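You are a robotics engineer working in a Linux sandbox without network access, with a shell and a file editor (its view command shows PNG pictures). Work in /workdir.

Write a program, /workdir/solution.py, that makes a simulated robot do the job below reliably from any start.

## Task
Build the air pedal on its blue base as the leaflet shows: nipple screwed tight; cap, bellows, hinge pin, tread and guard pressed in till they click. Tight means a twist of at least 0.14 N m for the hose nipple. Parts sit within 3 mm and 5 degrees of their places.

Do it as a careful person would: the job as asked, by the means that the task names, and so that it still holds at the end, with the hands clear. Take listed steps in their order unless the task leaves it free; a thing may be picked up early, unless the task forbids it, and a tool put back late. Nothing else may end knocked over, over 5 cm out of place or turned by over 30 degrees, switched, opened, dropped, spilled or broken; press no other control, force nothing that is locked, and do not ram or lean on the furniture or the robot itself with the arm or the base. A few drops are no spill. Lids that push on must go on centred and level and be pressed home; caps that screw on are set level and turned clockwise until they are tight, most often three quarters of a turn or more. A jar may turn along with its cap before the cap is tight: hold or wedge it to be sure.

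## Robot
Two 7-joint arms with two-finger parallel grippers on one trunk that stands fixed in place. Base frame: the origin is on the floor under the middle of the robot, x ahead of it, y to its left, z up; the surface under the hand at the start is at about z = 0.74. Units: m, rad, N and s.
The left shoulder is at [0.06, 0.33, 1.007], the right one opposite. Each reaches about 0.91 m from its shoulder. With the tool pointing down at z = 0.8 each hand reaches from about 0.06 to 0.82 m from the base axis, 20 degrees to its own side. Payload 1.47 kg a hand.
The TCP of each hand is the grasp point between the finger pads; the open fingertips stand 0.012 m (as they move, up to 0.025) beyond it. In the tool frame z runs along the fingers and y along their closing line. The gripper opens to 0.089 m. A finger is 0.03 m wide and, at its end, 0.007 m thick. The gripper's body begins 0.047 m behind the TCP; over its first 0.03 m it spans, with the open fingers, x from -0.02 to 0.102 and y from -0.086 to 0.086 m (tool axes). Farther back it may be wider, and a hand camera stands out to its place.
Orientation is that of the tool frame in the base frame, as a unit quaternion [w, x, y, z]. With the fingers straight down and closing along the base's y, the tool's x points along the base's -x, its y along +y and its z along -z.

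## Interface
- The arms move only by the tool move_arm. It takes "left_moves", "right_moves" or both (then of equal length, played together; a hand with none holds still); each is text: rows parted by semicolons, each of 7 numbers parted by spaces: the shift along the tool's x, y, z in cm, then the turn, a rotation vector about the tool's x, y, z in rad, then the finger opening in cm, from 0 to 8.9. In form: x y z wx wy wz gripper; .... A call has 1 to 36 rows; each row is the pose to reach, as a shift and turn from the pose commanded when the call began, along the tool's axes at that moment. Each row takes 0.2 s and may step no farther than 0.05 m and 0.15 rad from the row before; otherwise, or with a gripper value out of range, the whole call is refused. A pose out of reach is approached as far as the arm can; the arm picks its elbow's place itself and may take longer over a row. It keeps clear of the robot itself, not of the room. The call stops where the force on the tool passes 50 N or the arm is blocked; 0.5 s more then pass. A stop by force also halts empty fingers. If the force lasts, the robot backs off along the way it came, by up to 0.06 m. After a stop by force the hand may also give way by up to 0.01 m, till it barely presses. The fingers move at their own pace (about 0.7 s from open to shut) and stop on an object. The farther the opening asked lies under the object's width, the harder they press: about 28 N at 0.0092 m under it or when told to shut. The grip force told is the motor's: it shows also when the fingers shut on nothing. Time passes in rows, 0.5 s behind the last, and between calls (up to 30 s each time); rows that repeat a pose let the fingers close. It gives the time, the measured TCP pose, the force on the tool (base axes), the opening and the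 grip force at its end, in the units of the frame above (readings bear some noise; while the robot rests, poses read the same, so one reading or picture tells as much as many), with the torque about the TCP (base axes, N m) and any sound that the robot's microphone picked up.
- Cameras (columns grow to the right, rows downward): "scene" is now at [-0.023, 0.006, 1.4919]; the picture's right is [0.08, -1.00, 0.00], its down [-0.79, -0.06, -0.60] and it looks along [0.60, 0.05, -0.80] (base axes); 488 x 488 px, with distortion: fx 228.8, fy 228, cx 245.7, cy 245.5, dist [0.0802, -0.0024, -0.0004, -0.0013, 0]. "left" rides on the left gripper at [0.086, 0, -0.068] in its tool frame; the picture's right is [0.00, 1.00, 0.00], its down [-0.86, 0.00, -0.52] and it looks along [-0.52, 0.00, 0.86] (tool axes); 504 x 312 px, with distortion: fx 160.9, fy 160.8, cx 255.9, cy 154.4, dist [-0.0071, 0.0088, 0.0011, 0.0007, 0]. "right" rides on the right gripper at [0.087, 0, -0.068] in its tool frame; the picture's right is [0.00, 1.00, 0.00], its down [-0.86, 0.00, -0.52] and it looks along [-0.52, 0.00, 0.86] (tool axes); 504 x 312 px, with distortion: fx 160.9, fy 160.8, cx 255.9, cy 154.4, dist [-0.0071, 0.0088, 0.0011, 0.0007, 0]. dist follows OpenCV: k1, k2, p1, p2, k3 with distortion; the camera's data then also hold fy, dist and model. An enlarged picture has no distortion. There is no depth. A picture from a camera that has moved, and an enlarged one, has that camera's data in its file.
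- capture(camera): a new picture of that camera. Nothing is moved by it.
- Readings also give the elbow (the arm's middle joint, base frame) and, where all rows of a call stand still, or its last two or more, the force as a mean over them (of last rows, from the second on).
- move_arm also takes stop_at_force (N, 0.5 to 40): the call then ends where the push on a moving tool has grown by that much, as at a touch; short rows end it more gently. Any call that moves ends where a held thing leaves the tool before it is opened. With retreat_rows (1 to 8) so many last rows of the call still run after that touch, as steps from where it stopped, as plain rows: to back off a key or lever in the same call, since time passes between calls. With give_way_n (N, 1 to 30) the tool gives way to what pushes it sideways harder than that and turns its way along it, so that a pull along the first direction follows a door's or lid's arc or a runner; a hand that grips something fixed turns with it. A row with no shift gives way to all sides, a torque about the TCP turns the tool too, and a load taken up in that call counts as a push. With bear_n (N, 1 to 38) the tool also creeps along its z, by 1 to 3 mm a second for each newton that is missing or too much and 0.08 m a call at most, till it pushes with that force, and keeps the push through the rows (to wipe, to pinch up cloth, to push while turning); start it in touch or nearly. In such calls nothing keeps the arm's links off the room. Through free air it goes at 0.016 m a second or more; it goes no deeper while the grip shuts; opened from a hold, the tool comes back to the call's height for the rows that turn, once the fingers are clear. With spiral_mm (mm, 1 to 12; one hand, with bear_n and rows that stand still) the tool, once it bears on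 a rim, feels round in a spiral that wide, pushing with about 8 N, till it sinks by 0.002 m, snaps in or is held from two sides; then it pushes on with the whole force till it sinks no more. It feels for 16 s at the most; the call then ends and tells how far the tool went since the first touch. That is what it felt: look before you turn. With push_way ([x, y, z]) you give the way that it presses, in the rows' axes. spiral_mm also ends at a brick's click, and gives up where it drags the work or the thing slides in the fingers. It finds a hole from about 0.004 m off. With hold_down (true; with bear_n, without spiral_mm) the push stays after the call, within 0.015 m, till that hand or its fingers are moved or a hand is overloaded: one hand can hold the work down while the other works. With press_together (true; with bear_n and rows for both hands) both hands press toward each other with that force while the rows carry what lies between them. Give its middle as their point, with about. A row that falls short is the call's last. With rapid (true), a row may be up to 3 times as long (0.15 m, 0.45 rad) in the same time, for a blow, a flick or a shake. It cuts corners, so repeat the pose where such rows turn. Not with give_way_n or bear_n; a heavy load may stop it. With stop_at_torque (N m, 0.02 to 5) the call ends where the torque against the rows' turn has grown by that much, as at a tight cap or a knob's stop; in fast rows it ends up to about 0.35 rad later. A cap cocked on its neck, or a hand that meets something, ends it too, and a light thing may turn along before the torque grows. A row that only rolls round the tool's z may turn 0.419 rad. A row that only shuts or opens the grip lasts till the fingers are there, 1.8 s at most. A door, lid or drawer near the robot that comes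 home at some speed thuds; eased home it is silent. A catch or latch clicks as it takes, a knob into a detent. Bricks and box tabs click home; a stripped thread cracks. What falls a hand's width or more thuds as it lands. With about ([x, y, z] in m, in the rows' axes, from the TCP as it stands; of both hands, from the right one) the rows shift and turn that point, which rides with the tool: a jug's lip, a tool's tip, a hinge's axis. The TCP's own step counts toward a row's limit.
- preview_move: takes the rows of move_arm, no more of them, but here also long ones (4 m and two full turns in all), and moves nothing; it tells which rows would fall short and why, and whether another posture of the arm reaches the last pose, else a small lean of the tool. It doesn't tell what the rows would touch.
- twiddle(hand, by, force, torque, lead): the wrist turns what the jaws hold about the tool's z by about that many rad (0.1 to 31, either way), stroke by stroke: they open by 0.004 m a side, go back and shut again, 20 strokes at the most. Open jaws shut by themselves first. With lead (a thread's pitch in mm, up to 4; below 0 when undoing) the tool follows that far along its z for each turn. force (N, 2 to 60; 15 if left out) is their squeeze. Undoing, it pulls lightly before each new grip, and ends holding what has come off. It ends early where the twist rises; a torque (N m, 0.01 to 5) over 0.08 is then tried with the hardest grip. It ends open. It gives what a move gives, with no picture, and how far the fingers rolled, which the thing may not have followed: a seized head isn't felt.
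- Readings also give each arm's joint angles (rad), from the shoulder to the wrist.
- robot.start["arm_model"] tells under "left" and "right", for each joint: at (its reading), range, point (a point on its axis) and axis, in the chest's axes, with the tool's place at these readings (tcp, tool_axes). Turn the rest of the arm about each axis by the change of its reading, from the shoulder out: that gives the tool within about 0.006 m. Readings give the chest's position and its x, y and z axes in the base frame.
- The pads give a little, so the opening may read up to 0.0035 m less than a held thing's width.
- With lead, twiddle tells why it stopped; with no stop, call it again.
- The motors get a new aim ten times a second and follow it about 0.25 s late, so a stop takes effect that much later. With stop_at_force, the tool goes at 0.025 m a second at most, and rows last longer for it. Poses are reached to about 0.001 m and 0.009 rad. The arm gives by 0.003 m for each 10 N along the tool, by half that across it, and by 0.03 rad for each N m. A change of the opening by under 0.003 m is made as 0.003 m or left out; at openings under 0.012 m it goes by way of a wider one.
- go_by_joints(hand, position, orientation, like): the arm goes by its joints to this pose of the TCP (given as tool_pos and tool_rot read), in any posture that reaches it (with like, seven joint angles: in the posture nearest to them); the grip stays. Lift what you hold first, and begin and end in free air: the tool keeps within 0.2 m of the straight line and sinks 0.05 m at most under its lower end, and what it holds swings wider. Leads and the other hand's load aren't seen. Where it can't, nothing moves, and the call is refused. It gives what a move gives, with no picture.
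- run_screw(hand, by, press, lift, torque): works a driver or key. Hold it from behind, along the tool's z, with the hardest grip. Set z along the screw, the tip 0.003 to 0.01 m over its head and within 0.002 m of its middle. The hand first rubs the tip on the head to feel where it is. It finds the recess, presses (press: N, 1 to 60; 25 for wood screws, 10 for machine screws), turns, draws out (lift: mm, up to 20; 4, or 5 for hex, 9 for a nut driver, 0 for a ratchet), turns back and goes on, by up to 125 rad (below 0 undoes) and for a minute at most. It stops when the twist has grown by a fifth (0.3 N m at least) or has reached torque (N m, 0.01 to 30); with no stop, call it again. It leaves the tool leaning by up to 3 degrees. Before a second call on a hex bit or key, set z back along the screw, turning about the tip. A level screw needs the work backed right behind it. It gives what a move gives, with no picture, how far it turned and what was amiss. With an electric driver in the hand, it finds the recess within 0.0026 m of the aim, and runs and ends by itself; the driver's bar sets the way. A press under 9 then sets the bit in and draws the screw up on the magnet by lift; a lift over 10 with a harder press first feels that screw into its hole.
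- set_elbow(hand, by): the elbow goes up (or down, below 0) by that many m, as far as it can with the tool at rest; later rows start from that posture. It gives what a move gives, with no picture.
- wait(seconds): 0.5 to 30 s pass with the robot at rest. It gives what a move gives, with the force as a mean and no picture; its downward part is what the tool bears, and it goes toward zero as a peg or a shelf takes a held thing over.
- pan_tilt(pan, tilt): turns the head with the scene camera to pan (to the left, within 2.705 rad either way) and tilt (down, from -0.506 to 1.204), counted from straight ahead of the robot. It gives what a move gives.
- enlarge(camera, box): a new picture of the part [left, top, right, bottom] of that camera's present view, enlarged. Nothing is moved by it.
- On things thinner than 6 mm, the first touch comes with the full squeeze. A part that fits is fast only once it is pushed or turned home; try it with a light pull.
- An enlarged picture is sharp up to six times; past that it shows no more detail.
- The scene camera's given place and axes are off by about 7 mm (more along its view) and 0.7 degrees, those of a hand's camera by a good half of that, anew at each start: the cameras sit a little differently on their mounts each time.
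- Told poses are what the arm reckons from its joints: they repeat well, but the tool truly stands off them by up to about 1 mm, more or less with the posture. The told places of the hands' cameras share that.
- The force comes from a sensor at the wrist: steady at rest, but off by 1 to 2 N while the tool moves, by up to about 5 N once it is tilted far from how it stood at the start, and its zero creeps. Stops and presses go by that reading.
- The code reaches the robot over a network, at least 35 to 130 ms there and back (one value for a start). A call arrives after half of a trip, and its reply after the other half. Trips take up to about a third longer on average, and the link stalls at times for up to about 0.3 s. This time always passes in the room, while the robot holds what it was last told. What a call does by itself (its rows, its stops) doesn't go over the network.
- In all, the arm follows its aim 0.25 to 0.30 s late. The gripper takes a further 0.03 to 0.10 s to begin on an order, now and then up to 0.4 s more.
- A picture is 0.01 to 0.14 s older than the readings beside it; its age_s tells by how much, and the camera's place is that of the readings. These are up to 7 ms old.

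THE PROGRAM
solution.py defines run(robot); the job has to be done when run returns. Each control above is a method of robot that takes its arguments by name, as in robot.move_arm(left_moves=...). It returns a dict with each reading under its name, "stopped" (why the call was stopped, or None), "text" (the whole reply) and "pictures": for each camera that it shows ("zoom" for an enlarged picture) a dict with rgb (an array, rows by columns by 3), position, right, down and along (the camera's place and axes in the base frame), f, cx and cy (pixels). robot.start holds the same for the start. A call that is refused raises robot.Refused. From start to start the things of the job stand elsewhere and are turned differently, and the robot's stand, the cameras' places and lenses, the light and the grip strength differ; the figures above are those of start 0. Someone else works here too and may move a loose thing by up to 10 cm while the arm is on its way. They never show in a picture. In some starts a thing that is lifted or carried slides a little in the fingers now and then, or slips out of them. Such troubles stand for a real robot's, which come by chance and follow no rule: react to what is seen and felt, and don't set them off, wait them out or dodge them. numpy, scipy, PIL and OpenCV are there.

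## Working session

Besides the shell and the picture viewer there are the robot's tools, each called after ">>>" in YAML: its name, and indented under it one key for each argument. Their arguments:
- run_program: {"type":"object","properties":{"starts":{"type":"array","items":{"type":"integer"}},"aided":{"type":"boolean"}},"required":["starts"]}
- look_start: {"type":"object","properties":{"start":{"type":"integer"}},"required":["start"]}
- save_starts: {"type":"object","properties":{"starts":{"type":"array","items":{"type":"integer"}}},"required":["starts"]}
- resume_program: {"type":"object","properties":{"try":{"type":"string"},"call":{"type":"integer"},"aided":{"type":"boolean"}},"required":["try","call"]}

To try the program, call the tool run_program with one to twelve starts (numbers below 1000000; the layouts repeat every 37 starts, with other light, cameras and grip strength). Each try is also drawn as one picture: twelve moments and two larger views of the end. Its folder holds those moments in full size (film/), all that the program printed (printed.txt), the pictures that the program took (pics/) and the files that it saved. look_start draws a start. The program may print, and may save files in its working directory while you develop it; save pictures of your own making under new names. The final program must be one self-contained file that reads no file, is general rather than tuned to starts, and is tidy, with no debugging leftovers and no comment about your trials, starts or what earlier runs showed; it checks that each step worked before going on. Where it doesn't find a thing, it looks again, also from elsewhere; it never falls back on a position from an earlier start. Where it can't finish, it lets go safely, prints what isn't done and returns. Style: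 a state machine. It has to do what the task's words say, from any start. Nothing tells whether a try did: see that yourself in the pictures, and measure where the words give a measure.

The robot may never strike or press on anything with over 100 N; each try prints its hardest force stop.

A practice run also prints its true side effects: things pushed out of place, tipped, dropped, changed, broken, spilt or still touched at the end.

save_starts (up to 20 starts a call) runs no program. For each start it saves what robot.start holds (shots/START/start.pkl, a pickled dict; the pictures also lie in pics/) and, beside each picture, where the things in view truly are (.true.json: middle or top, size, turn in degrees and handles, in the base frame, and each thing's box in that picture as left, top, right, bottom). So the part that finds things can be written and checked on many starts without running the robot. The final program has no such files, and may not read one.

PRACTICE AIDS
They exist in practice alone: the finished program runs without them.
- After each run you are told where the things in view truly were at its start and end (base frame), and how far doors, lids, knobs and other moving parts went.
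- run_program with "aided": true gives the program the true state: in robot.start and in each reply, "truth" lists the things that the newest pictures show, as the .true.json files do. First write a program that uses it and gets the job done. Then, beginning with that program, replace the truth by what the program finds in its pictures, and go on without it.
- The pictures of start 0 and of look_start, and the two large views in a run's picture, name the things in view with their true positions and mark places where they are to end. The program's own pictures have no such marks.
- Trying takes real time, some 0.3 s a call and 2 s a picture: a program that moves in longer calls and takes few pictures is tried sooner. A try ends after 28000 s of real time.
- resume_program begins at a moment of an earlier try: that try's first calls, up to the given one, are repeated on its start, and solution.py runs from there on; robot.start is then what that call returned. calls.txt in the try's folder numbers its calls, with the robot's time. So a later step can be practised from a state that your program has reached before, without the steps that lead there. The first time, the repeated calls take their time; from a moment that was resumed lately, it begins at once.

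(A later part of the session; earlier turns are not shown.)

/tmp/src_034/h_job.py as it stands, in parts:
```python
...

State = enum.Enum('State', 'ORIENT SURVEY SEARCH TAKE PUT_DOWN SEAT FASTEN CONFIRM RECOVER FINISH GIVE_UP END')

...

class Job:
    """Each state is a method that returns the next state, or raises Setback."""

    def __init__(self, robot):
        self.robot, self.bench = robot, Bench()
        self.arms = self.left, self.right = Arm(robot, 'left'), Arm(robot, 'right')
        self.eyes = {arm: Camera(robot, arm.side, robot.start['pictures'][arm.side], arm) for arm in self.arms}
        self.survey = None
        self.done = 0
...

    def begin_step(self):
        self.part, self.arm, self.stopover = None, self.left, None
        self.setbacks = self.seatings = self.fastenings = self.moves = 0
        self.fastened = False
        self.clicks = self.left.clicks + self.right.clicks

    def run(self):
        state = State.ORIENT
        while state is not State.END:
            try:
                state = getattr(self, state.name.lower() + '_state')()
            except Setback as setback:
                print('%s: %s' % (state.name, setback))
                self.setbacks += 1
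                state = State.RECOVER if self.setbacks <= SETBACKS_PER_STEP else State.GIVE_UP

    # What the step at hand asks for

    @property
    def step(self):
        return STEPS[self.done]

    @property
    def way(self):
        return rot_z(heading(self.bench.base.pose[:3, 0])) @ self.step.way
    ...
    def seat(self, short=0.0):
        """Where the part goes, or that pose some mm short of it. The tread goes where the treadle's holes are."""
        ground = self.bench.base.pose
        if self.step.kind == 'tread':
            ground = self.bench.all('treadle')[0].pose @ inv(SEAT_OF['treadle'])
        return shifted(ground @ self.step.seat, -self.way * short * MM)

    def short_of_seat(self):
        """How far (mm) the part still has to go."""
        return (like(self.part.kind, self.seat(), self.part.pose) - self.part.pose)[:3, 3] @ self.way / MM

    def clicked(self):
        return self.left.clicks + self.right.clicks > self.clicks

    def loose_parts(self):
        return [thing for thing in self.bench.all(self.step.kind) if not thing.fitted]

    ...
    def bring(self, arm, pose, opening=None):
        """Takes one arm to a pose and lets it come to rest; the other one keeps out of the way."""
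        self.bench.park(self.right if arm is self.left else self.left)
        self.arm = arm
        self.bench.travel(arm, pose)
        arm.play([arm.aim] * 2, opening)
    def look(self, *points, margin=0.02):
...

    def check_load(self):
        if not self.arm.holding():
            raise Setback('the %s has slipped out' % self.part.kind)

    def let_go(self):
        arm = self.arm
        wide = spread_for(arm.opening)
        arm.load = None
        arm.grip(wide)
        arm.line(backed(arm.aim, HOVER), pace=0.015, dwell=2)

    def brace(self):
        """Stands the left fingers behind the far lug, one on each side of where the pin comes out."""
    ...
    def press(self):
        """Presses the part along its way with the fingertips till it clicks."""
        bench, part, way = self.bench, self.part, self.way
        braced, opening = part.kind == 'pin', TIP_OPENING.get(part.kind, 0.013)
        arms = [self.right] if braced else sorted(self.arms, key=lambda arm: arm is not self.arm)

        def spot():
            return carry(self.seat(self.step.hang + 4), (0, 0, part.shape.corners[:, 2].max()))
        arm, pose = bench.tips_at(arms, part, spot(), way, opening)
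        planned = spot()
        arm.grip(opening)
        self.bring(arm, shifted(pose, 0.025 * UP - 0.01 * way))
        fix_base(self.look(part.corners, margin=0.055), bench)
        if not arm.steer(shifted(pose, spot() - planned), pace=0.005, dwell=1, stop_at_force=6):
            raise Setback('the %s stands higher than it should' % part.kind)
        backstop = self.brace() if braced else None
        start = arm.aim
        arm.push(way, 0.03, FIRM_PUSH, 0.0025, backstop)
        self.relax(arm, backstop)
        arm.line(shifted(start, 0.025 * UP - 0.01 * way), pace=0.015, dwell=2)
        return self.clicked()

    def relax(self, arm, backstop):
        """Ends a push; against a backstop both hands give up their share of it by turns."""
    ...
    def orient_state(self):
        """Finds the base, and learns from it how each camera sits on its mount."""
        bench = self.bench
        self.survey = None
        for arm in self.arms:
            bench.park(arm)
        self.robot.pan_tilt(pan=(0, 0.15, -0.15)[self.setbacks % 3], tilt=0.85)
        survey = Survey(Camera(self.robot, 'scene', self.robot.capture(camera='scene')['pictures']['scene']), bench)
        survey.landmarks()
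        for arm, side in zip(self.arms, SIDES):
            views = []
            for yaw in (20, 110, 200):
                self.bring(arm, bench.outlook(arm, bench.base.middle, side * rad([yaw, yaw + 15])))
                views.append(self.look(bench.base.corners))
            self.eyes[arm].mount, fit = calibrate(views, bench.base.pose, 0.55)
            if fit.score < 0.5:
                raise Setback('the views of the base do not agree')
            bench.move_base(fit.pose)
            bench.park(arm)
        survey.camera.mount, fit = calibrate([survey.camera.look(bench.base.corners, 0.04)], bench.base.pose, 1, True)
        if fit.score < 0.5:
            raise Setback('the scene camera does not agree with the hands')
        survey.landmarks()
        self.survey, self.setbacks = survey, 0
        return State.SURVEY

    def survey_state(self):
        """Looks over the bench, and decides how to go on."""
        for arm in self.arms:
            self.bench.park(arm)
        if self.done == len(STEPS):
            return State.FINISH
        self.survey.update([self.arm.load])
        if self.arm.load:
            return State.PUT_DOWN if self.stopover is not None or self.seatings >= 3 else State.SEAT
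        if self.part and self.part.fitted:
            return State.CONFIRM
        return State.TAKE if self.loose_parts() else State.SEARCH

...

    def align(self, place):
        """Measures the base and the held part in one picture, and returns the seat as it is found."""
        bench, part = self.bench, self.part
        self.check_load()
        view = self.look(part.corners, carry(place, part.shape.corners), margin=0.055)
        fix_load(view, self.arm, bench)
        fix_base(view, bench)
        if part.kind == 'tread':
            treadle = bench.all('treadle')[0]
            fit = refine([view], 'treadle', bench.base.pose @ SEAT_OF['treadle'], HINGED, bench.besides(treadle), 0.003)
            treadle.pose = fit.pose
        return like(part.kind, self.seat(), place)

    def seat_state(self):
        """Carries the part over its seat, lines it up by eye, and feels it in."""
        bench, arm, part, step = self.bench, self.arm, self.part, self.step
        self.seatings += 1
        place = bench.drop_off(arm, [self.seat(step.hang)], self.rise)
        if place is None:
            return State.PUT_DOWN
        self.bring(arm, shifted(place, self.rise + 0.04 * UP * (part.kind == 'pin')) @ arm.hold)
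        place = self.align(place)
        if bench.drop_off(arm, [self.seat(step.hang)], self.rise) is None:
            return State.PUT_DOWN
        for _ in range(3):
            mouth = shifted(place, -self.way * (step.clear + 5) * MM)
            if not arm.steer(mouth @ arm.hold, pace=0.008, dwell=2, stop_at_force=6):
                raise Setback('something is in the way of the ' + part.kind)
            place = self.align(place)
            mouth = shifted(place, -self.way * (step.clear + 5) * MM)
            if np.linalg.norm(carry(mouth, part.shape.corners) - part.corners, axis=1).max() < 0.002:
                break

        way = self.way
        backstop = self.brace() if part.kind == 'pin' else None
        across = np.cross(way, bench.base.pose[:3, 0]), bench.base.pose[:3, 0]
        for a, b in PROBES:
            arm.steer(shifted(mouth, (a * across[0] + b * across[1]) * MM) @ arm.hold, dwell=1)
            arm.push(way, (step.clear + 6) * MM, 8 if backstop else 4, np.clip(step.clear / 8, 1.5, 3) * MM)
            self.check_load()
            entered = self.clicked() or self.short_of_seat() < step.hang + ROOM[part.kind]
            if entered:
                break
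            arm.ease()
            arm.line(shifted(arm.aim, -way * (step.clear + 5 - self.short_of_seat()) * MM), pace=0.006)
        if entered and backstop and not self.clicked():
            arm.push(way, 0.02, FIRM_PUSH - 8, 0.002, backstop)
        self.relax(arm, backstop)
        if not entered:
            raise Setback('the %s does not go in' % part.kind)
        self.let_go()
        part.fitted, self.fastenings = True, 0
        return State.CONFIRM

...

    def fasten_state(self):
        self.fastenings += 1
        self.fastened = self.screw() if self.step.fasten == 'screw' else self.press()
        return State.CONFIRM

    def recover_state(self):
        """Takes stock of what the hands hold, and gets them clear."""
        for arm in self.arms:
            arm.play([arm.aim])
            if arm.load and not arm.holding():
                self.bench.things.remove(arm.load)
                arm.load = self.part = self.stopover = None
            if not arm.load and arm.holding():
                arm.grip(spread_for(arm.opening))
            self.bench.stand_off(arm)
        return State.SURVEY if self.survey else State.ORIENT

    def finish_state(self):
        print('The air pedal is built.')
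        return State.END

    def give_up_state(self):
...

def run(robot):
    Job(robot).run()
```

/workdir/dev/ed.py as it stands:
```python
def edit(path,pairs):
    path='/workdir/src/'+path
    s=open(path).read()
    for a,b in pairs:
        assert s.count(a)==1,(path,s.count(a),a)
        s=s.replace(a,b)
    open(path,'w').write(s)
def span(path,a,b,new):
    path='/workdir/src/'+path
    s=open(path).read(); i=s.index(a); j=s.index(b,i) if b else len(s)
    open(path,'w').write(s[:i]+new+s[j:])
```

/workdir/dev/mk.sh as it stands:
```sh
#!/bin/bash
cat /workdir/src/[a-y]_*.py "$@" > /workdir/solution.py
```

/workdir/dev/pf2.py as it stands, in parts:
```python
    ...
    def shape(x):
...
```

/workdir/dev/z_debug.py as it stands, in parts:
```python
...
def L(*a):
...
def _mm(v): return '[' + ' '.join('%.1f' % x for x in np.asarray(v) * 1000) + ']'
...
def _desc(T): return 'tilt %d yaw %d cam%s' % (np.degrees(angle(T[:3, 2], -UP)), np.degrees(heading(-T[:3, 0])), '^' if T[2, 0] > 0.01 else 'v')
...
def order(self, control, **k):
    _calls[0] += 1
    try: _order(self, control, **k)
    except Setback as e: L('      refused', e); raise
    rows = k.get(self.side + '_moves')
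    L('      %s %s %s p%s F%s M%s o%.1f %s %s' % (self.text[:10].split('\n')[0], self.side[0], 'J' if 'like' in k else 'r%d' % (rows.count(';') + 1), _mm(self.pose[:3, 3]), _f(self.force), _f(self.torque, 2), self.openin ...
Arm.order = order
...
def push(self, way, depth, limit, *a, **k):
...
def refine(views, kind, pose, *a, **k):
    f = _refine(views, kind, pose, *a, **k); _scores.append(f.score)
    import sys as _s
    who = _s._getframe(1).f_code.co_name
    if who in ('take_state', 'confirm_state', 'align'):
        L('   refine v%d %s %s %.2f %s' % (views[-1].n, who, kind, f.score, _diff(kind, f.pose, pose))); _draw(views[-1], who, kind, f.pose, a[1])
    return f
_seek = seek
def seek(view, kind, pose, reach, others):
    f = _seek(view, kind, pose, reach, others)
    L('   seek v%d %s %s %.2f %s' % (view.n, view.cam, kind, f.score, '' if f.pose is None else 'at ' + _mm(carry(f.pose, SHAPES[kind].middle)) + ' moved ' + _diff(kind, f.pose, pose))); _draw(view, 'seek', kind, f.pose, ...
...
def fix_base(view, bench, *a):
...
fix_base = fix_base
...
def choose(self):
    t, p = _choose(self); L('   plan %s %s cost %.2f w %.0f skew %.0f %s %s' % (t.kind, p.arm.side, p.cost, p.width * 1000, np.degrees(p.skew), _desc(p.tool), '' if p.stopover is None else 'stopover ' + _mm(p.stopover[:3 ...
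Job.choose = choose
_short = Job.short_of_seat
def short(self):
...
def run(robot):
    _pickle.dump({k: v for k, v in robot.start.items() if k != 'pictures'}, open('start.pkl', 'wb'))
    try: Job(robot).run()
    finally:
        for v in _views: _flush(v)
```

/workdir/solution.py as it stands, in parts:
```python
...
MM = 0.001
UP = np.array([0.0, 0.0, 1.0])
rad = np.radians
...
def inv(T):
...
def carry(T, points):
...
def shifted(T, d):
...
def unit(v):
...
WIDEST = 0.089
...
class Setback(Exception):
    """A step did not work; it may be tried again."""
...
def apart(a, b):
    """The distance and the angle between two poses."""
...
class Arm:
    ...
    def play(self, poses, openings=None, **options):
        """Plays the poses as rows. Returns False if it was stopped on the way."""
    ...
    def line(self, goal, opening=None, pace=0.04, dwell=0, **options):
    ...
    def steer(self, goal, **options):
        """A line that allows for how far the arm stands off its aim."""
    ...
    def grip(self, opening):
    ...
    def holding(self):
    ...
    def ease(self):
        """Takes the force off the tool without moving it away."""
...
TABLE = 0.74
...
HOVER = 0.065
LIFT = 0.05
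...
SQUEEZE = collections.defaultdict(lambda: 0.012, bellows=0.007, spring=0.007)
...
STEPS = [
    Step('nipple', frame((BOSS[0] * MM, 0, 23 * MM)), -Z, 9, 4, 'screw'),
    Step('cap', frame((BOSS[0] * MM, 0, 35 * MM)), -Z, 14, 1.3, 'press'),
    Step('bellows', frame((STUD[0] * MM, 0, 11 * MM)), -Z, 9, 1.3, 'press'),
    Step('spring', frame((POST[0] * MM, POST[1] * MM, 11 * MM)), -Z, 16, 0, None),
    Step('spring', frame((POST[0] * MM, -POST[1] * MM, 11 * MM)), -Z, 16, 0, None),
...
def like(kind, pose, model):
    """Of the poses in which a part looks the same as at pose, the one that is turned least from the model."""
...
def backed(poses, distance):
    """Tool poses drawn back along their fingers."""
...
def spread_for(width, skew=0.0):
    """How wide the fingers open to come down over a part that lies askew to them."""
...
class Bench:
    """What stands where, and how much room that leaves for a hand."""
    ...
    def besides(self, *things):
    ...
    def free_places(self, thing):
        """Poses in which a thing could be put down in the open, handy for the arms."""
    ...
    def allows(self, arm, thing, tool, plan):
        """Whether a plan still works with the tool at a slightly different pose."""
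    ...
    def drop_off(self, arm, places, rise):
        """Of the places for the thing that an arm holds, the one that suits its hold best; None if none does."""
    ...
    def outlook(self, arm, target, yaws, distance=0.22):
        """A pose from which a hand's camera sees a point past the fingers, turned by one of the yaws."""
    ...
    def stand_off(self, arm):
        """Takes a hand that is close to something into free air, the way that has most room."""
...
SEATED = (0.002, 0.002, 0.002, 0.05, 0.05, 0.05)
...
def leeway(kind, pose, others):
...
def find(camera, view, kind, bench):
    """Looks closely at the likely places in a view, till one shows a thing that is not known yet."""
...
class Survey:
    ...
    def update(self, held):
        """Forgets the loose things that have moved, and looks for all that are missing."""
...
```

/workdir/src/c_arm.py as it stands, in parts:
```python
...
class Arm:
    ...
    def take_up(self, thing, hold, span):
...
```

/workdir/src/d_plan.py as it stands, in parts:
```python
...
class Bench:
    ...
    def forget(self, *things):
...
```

```bash
cd /workdir; cat > /tmp/e2.py <<'EOF'
exec(open('/workdir/dev/ed.py').read())
span('h_job.py',"State = enum.Enum(","class Job:",'''State = enum.Enum('State', 'ORIENT SURVEY SEARCH SHOVE TAKE PUT_DOWN SEAT FASTEN CONFIRM RECOVER FINISH GIVE_UP END')

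SETBACKS_PER_STEP, STATES_PER_STEP = 12, 90
AWKWARD = 4.0
TIGHT, TIGHT_ENOUGH = 0.23, 0.18
FIRM_PUSH = 36
FEEL = collections.defaultdict(lambda: 4, pin=8, guard=9)
TIP_OPENING = collections.defaultdict(lambda: 0.013, cap=0.0, pin=0.0)
# A part has gone in if it stops within so many mm of where it should hang.
ROOM = {'nipple': 2.5, 'cap': 4, 'bellows': 3.5, 'spring': 5, 'treadle': 5, 'pin': 4, 'tread': 1.2, 'guard': 5}
# Where to try, one after another, across the way, and how much more room is then granted (mm).
PROBES = ((0, 0, 0), (0, 1.6, 0), (0, -1.6, 0), (1.6, 0, 0), (-1.6, 0, 0), (0, 0, 1.5))


''')
span('h_job.py',"    def begin_step(","    # What the step",'''    def begin_step(self):
        self.part, self.arm, self.origin, self.stopover = None, self.left, None, None
        self.visits = collections.Counter()
        self.misses = self.fastenings = 0
        self.fastened = False
        self.clicks = self.left.clicks + self.right.clicks
        self.bench.shunned = []

    def run(self):
        state = State.ORIENT
        while state is not State.END:
            self.visits[state] += 1
            if self.visits[State.RECOVER] > SETBACKS_PER_STEP or sum(self.visits.values()) > STATES_PER_STEP:
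                state = State.GIVE_UP
            try:
                state = getattr(self, state.name.lower() + '_state')()
            except Setback as setback:
                print('%s: %s' % (state.name, setback))
                state = State.RECOVER

''')
edit('h_job.py',[
("""    def check_load(self):""","""    def overlook(self, arm, point, distance=0.2):
        \"\"\"Brings a hand's camera over a point.\"\"\"
        side = 1 if arm is self.left else -1
        self.bring(arm, self.bench.outlook(arm, point, side * rad([65, 110, 20, 155]), distance), WIDEST)

    def check_load(self):"""),
("TIP_OPENING.get(part.kind, 0.013)","TIP_OPENING[part.kind]"),
("(0, 0.15, -0.15)[self.setbacks % 3]","(0, 0.15, -0.15)[self.visits[State.RECOVER] % 3]"),
("""        self.survey, self.setbacks = survey, 0
""","""        self.survey = survey
        self.begin_step()
"""),
])
span('h_job.py',"        self.survey.update(","    def align(",'''        self.survey.update()
        if self.part and self.part.fitted:
            return State.CONFIRM
        return State.TAKE if self.loose_parts() and self.misses < 2 else State.SEARCH

    def search_state(self):
        """Looks for the part from above with the hands' cameras."""
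        bench, kind = self.bench, self.step.kind
        bench.forget(*self.loose_parts())
        self.misses = 0
        for arm, x, y in itertools.product(self.arms[::-1], (0.74, 0.48), (0.08, 0.28)):
            spot = np.array([x, bench.base.pose[1, 3] + (y if arm is self.left else -y), TABLE])
            with contextlib.suppress(Setback):
                self.overlook(arm, spot, 0.3)
                if find(self.eyes[arm], self.look(spot, margin=0.17), kind, bench):
                    return State.TAKE
        raise Setback('the %s is nowhere in sight' % kind)

    def choose(self):
        """The loose part that is easiest to fit, and the plan for it."""
        placing = [self.right] if self.step.kind == 'pin' else self.arms
        plans = [(thing, self.bench.plan(self.arms, thing, self.seat(self.step.hang), self.rise, placing))
                 for thing in self.loose_parts()]
        return min(plans, key=lambda pair: pair[1].cost)

    def sight_part(self):
        """Measures the loose part with the camera of the hand that hovers over it. Returns the picture."""
        part = self.part
        view = self.look(part.corners, margin=0.025)
        fit = seek(view, part.kind, part.pose, 0.02, self.bench.besides(part))
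        part.glimpse = None
        if fit.score < LIKELY:
            self.misses += 1
            raise Setback('the %s is not where it was' % part.kind)
        part.pose = like(part.kind, fit.pose, part.pose)
        return view

    def shove_state(self):
        """Looks closely at a part that is hard to get at; if it still is, slides it into the open."""
        bench, part = self.bench, self.part
        self.overlook(min(self.arms, key=lambda arm: np.linalg.norm(arm.chain.points[0] - part.middle)), part.middle)
        self.sight_part()
        if self.choose()[1].cost < AWKWARD:
            return State.TAKE
        shove = bench.shove(self.arms, part)
        if not shove:
            raise Setback('no hand can get at the ' + part.kind)
        arm, pose, slide = shove
        arm.grip(0.0)
        self.bring(arm, shifted(pose, LIFT * UP))
        if arm.line(pose, pace=0.004, dwell=1, stop_at_force=5):
            arm.line(shifted(pose, slide + RUN_UP * unit(slide)), pace=0.004, stop_at_force=5)
            arm.line(shifted(arm.aim, -0.002 * unit(slide)))
        arm.line(shifted(arm.aim, LIFT * UP), pace=0.01)
        return State.SURVEY

    def take_state(self):
        """Hovers over the part, measures it twice on the way down, grips and lifts it."""
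        bench = self.bench
        part, plan = self.choose()
        self.part, arm, planned, others = part, plan.arm, part.pose, bench.besides(part)
        if plan.cost > AWKWARD * (1 + self.visits[State.SHOVE] / 2):
            return State.SHOVE
        arm.grip(spread_for(plan.width))
        with self.risking(plan.tool):
            self.bring(arm, backed(plan.tool, HOVER))
        views = [self.sight_part()]
        if apart(part.pose, planned)[1] > 0.6 or not bench.allows(arm, part, part.pose @ plan.hold, plan):
            return State.TAKE
        if not arm.line(backed(part.pose @ plan.hold, 0.03), pace=0.01, dwell=2, stop_at_force=6):
            raise Setback('something is in the way to the ' + part.kind)
        views.append(self.look(part.corners, margin=0.01))
        spread = leeway(part.kind, part.pose)
        if refine(views[1:], part.kind, part.pose, spread, others, 0.002).score < 0.35:
            raise Setback('the %s has been moved' % part.kind)
        part.pose = like(part.kind, refine(views, part.kind, part.pose, spread, others, 0.002).pose, planned)

        tool = part.pose @ plan.hold
        with self.risking(tool):
            arm.steer(backed(tool, 0.026))
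            if not arm.steer(tool, pace=0.003, dwell=1, stop_at_force=5):
                if apart(arm.pose, tool)[0] > 0.004:
                    arm.line(backed(arm.aim, 0.04), pace=0.015)
                    raise Setback('the fingers met something short of the ' + part.kind)
                arm.line(shifted(arm.aim, 0.0015 * UP))
            arm.grip(max(0.0, plan.width - SQUEEZE[part.kind]))
            if not arm.holding() or not -SQUASH[part.kind] < arm.opening - plan.width < 0.003:
                self.let_go()
                raise Setback('the fingers have missed the ' + part.kind)
        self.origin, self.stopover = part.pose, plan.stopover
        arm.take_up(part, plan.hold @ inv(tool) @ arm.pose, plan.width)
        arm.line(shifted(arm.aim, LIFT * UP), pace=0.015, dwell=1)
        self.check_load()
        return State.SEAT if plan.stopover is None else State.PUT_DOWN

    def put_down_state(self):
        """Lays the part down in the open or where it came from, to take it with another hold."""
        bench, arm, part = self.bench, self.arm, self.part
        planned = [] if self.stopover is None else [[self.stopover]]
        choices = (bench.drop_off(arm, places, LIFT * UP) for places in planned + [bench.free_places(part)])
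        place = next((choice for choice in choices if choice is not None), self.origin)
        with self.risking(place @ arm.hold):
            self.bring(arm, shifted(place, LIFT * UP) @ arm.hold)
        self.check_load()
        if arm.line(shifted(place, 0.005 * UP) @ arm.hold, pace=0.005, dwell=1, stop_at_force=5):
            arm.push(-UP, 0.02, 2.5)
        arm.ease()
        self.let_go()
        part.pose, self.stopover = place, None
        return State.TAKE if planned else State.SURVEY

''')
edit('h_job.py',[
("""    def let_go(self):""","""    @contextlib.contextmanager
    def risking(self, tool):
        \"\"\"If the block meets a setback, later plans avoid that pose of the tool.\"\"\"
        try:
            yield
        except Setback:
            self.bench.shunned.append(tool)
            raise

    def let_go(self):"""),
])
span('h_job.py',"    def seat_state(","    def fasten_state(",'''    def seat_state(self):
        """Carries the part over its seat, lines it up by eye, and feels it in."""
        bench, arm, part, step = self.bench, self.arm, self.part, self.step
        place = bench.drop_off(arm, [self.seat(step.hang)], self.rise)
        if place is None:
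            return State.PUT_DOWN
        with self.risking(place @ arm.hold):
            self.bring(arm, shifted(place, self.rise + 0.04 * UP * (part.kind == 'pin')) @ arm.hold)
            place = self.align(place)
            for _ in range(3):
                mouth = shifted(place, -self.way * (step.clear + 5) * MM)
                if not arm.steer(mouth @ arm.hold, pace=0.008, dwell=2, stop_at_force=6):
                    raise Setback('something is in the way of the ' + part.kind)
                place = self.align(place)
                mouth = shifted(place, -self.way * (step.clear + 5) * MM)
                if np.linalg.norm(carry(mouth, part.shape.corners) - part.corners, axis=1).max() < 0.002:
                    break
            self.feel_in(mouth)
        self.let_go()
        part.fitted, self.fastenings = True, 0
        return State.CONFIRM

    def feel_in(self, mouth):
        """Lowers the held part from the mouth of its seat till it bears there, trying to all sides."""
        arm, part, step, way = self.arm, self.part, self.step, self.way
        backstop = self.brace() if part.kind == 'pin' else None
        lengthwise = self.bench.base.pose[:3, 0]
        for a, b, grace in PROBES:
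            arm.steer(shifted(mouth, (a * np.cross(way, lengthwise) + b * lengthwise) * MM) @ arm.hold, dwell=1)
            force = arm.push(way, (step.clear + 13) * MM, FEEL[part.kind], np.clip(step.clear / 8, 1.2, 3) * MM)
            self.check_load()
            above = self.short_of_seat() - step.hang
            entered = self.clicked() or force >= FEEL[part.kind] and -6 < above < ROOM[part.kind] + grace
            if entered:
                break
            arm.ease()
            arm.line(shifted(arm.aim, -way * (step.clear + 5 - self.short_of_seat()) * MM), pace=0.006)
        if entered and backstop and not self.clicked():
            arm.push(way, 0.02, FIRM_PUSH - FEEL[part.kind], 0.002, backstop)
        self.relax(arm, backstop)
        if not entered:
            raise Setback('the %s does not go in' % part.kind)

    def sits(self):
        """Whether the camera of the hand shows the part on its seat."""
        bench, part = self.bench, self.part
        view = self.look(part.corners, margin=0.05)
        fix_base(view, bench)
        place = part.pose = like(part.kind, self.seat(0 if self.fastened else self.step.hang), part.pose)
        fit = refine([view], part.kind, place, SEATED, bench.besides(part), 0.003)
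        off = np.linalg.norm(carry(fit.pose, part.shape.middle) - part.middle)
        return fit.score > 0.48 and off < 0.003 and apart(like(part.kind, fit.pose, place), place)[1] < rad(6)

    def confirm_state(self):
        """Makes sure that the part sits where it should, and sees whether the step is done."""
        part, step = self.part, self.step
        snapped = step.fasten == 'press' and self.clicked()
        self.fastened = self.fastened or snapped or not step.fasten
        sits = snapped or np.linalg.norm(self.arm.pose[:3, 3] - part.middle) < 0.2 and self.sits()
        if not sits:
            self.overlook(self.arm, part.middle)
            sits = self.sits()
        if not sits or not self.fastened and self.fastenings >= 2:
            part.fitted, self.fastened = False, False
            raise Setback('the %s does not sit in its place' % part.kind)
        if not self.fastened:
            return State.FASTEN
        part.pose = like(part.kind, self.seat(), part.pose)
        print('fitted: the', part.kind)
        self.done += 1
        self.begin_step()
        return State.SURVEY

''')
span('h_job.py',"    def recover_state(","    def finish_state(",'''    def recover_state(self):
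        """Takes stock of what the hands hold, and gets them clear."""
        self.stopover = None
        for arm in self.arms:
            arm.play([arm.aim])
            if arm.load and not arm.holding():
                self.bench.forget(arm.load)
                arm.load = self.part = None
            if not arm.load and arm.holding():
                arm.grip(spread_for(arm.opening))
            self.bench.stand_off(arm)
        if self.arm.load:
            return State.PUT_DOWN
        return State.SURVEY if self.survey else State.ORIENT

''')
EOF
python3 /tmp/e2.py
python3 - <<'EOF'
p='/workdir/dev/z_debug.py'; s=open(p).read()
s=s.replace("""def seek(view, kind, pose, reach, others):
    f = _seek(view, kind, pose, reach, others)""","""def seek(view, kind, pose, reach, others, *a):
    f = _seek(view, kind, pose, reach, others, *a)""")
s=s.replace("('take_state', 'confirm_state', 'align')","('take_state', 'sits', 'align')")
s=s.replace("cost %.2f w %.0f skew %.0f %s %s'","cost %.2f w %.0f %s %s'").replace("np.degrees(p.skew), ","")
s=s.replace("o%.1f %s %s' %","o%.1f/%.0f %s %s' %").replace("self.opening * 1000, 'STOP'","self.opening * 1000, self.squeeze, 'STOP'")
s=s.replace("""_short = Job.short_of_seat""","""_shove = Bench.shove
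def shove(self, *a):
    s = _shove(self, *a); L('   shove', s and '%s %s %s' % (s[0].side, _desc(s[1]), _mm(s[2]))); return s
Bench.shove = shove
_short = Job.short_of_seat""")
s=s.replace("""def run(robot):
""","""_KIND = {'pedal base': 'base', 'hose nipple': 'nipple', 'dust cap': 'cap', 'air bellows': 'bellows', 'return spring': 'spring', 'pedal treadle': 'treadle', 'hinge pin': 'pin', 'ribbed tread': 'tread', 'toe guard': 'guard'}
_job = []
def _spy(robot):
    enlarge = robot.enlarge
    def spied(**k):
        r = enlarge(**k); j = _job[0]
        if r.get('truth') and j.done < len(STEPS) and k['camera'] != 'scene':
            for t in r['truth']:
                if _KIND.get(t['name']) in (STEPS[j.done].kind, 'base'): L('    ~ true', _KIND[t['name']], _mm(t['centre']), 'yaw', t['yaw'], 'tilt', t['tilt'], '' if not j.part or t['name'] == 'pedal base' else 'mine ' + _mm(j.part.middle))
        return r
    robot.enlarge = spied
def run(robot):
""").replace("""    try: Job(robot).run()""","""    _job.append(Job(robot))
    try: _spy(robot)
    except Exception as e: L('no spy', e)
    try: _job[0].run()""")
open(p,'w').write(s)
EOF
bash dev/mk.sh dev/z_debug.py; python3 -c "import solution" ; rm -rf log.txt v; python3 -m pyflakes solution.py 2>/dev/null | head; sed -n '/def give_up_state/,/return State.END/p' src/h_job.py; grep -n "self.setbacks\|seatings\|self.moves\|SURE\[" src/*
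```

```text
    def give_up_state(self):
        """Lays down what is held, takes the hands away and says what is left to do."""
        for arm in self.arms:
            with contextlib.suppress(Setback):
                if arm.load:
                    self.stopover = None
                    self.put_down_state()
            with contextlib.suppress(Setback):
                if arm.holding():
                    arm.push(-UP, 0.3, 3, 0.005)
                    arm.load = None
                    arm.grip(spread_for(arm.opening))
                self.bench.park(arm)
        print('Not done:', ', '.join(step.kind for step in STEPS[self.done:]) or 'parking the hands')
        return State.END
```

```bash
cd /workdir; cat > /tmp/e3.py <<'EOF'
exec(open('/workdir/dev/ed.py').read())
edit('h_job.py',[("""If the block meets a setback, later plans avoid that pose of the tool.""","""If the block meets a setback other than a slip, later plans avoid that pose of the tool."""),
("""            self.bench.shunned.append(tool)
""","""            if not self.arm.load or self.arm.holding():
                self.bench.shunned.append(tool)
""")])
EOF
python3 /tmp/e3.py; bash dev/mk.sh dev/z_debug.py; rm -rf /tmp/src_035; cp -r src /tmp/src_035
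export OMP_NUM_THREADS=1; nohup python3 dev/planall.py $(seq 0 2 36) > /tmp/pa.txt 2>&1 &
nohup python3 dev/planall.py $(seq 1 2 35) > /tmp/pb.txt 2>&1 &
```

```text
(no output)
```

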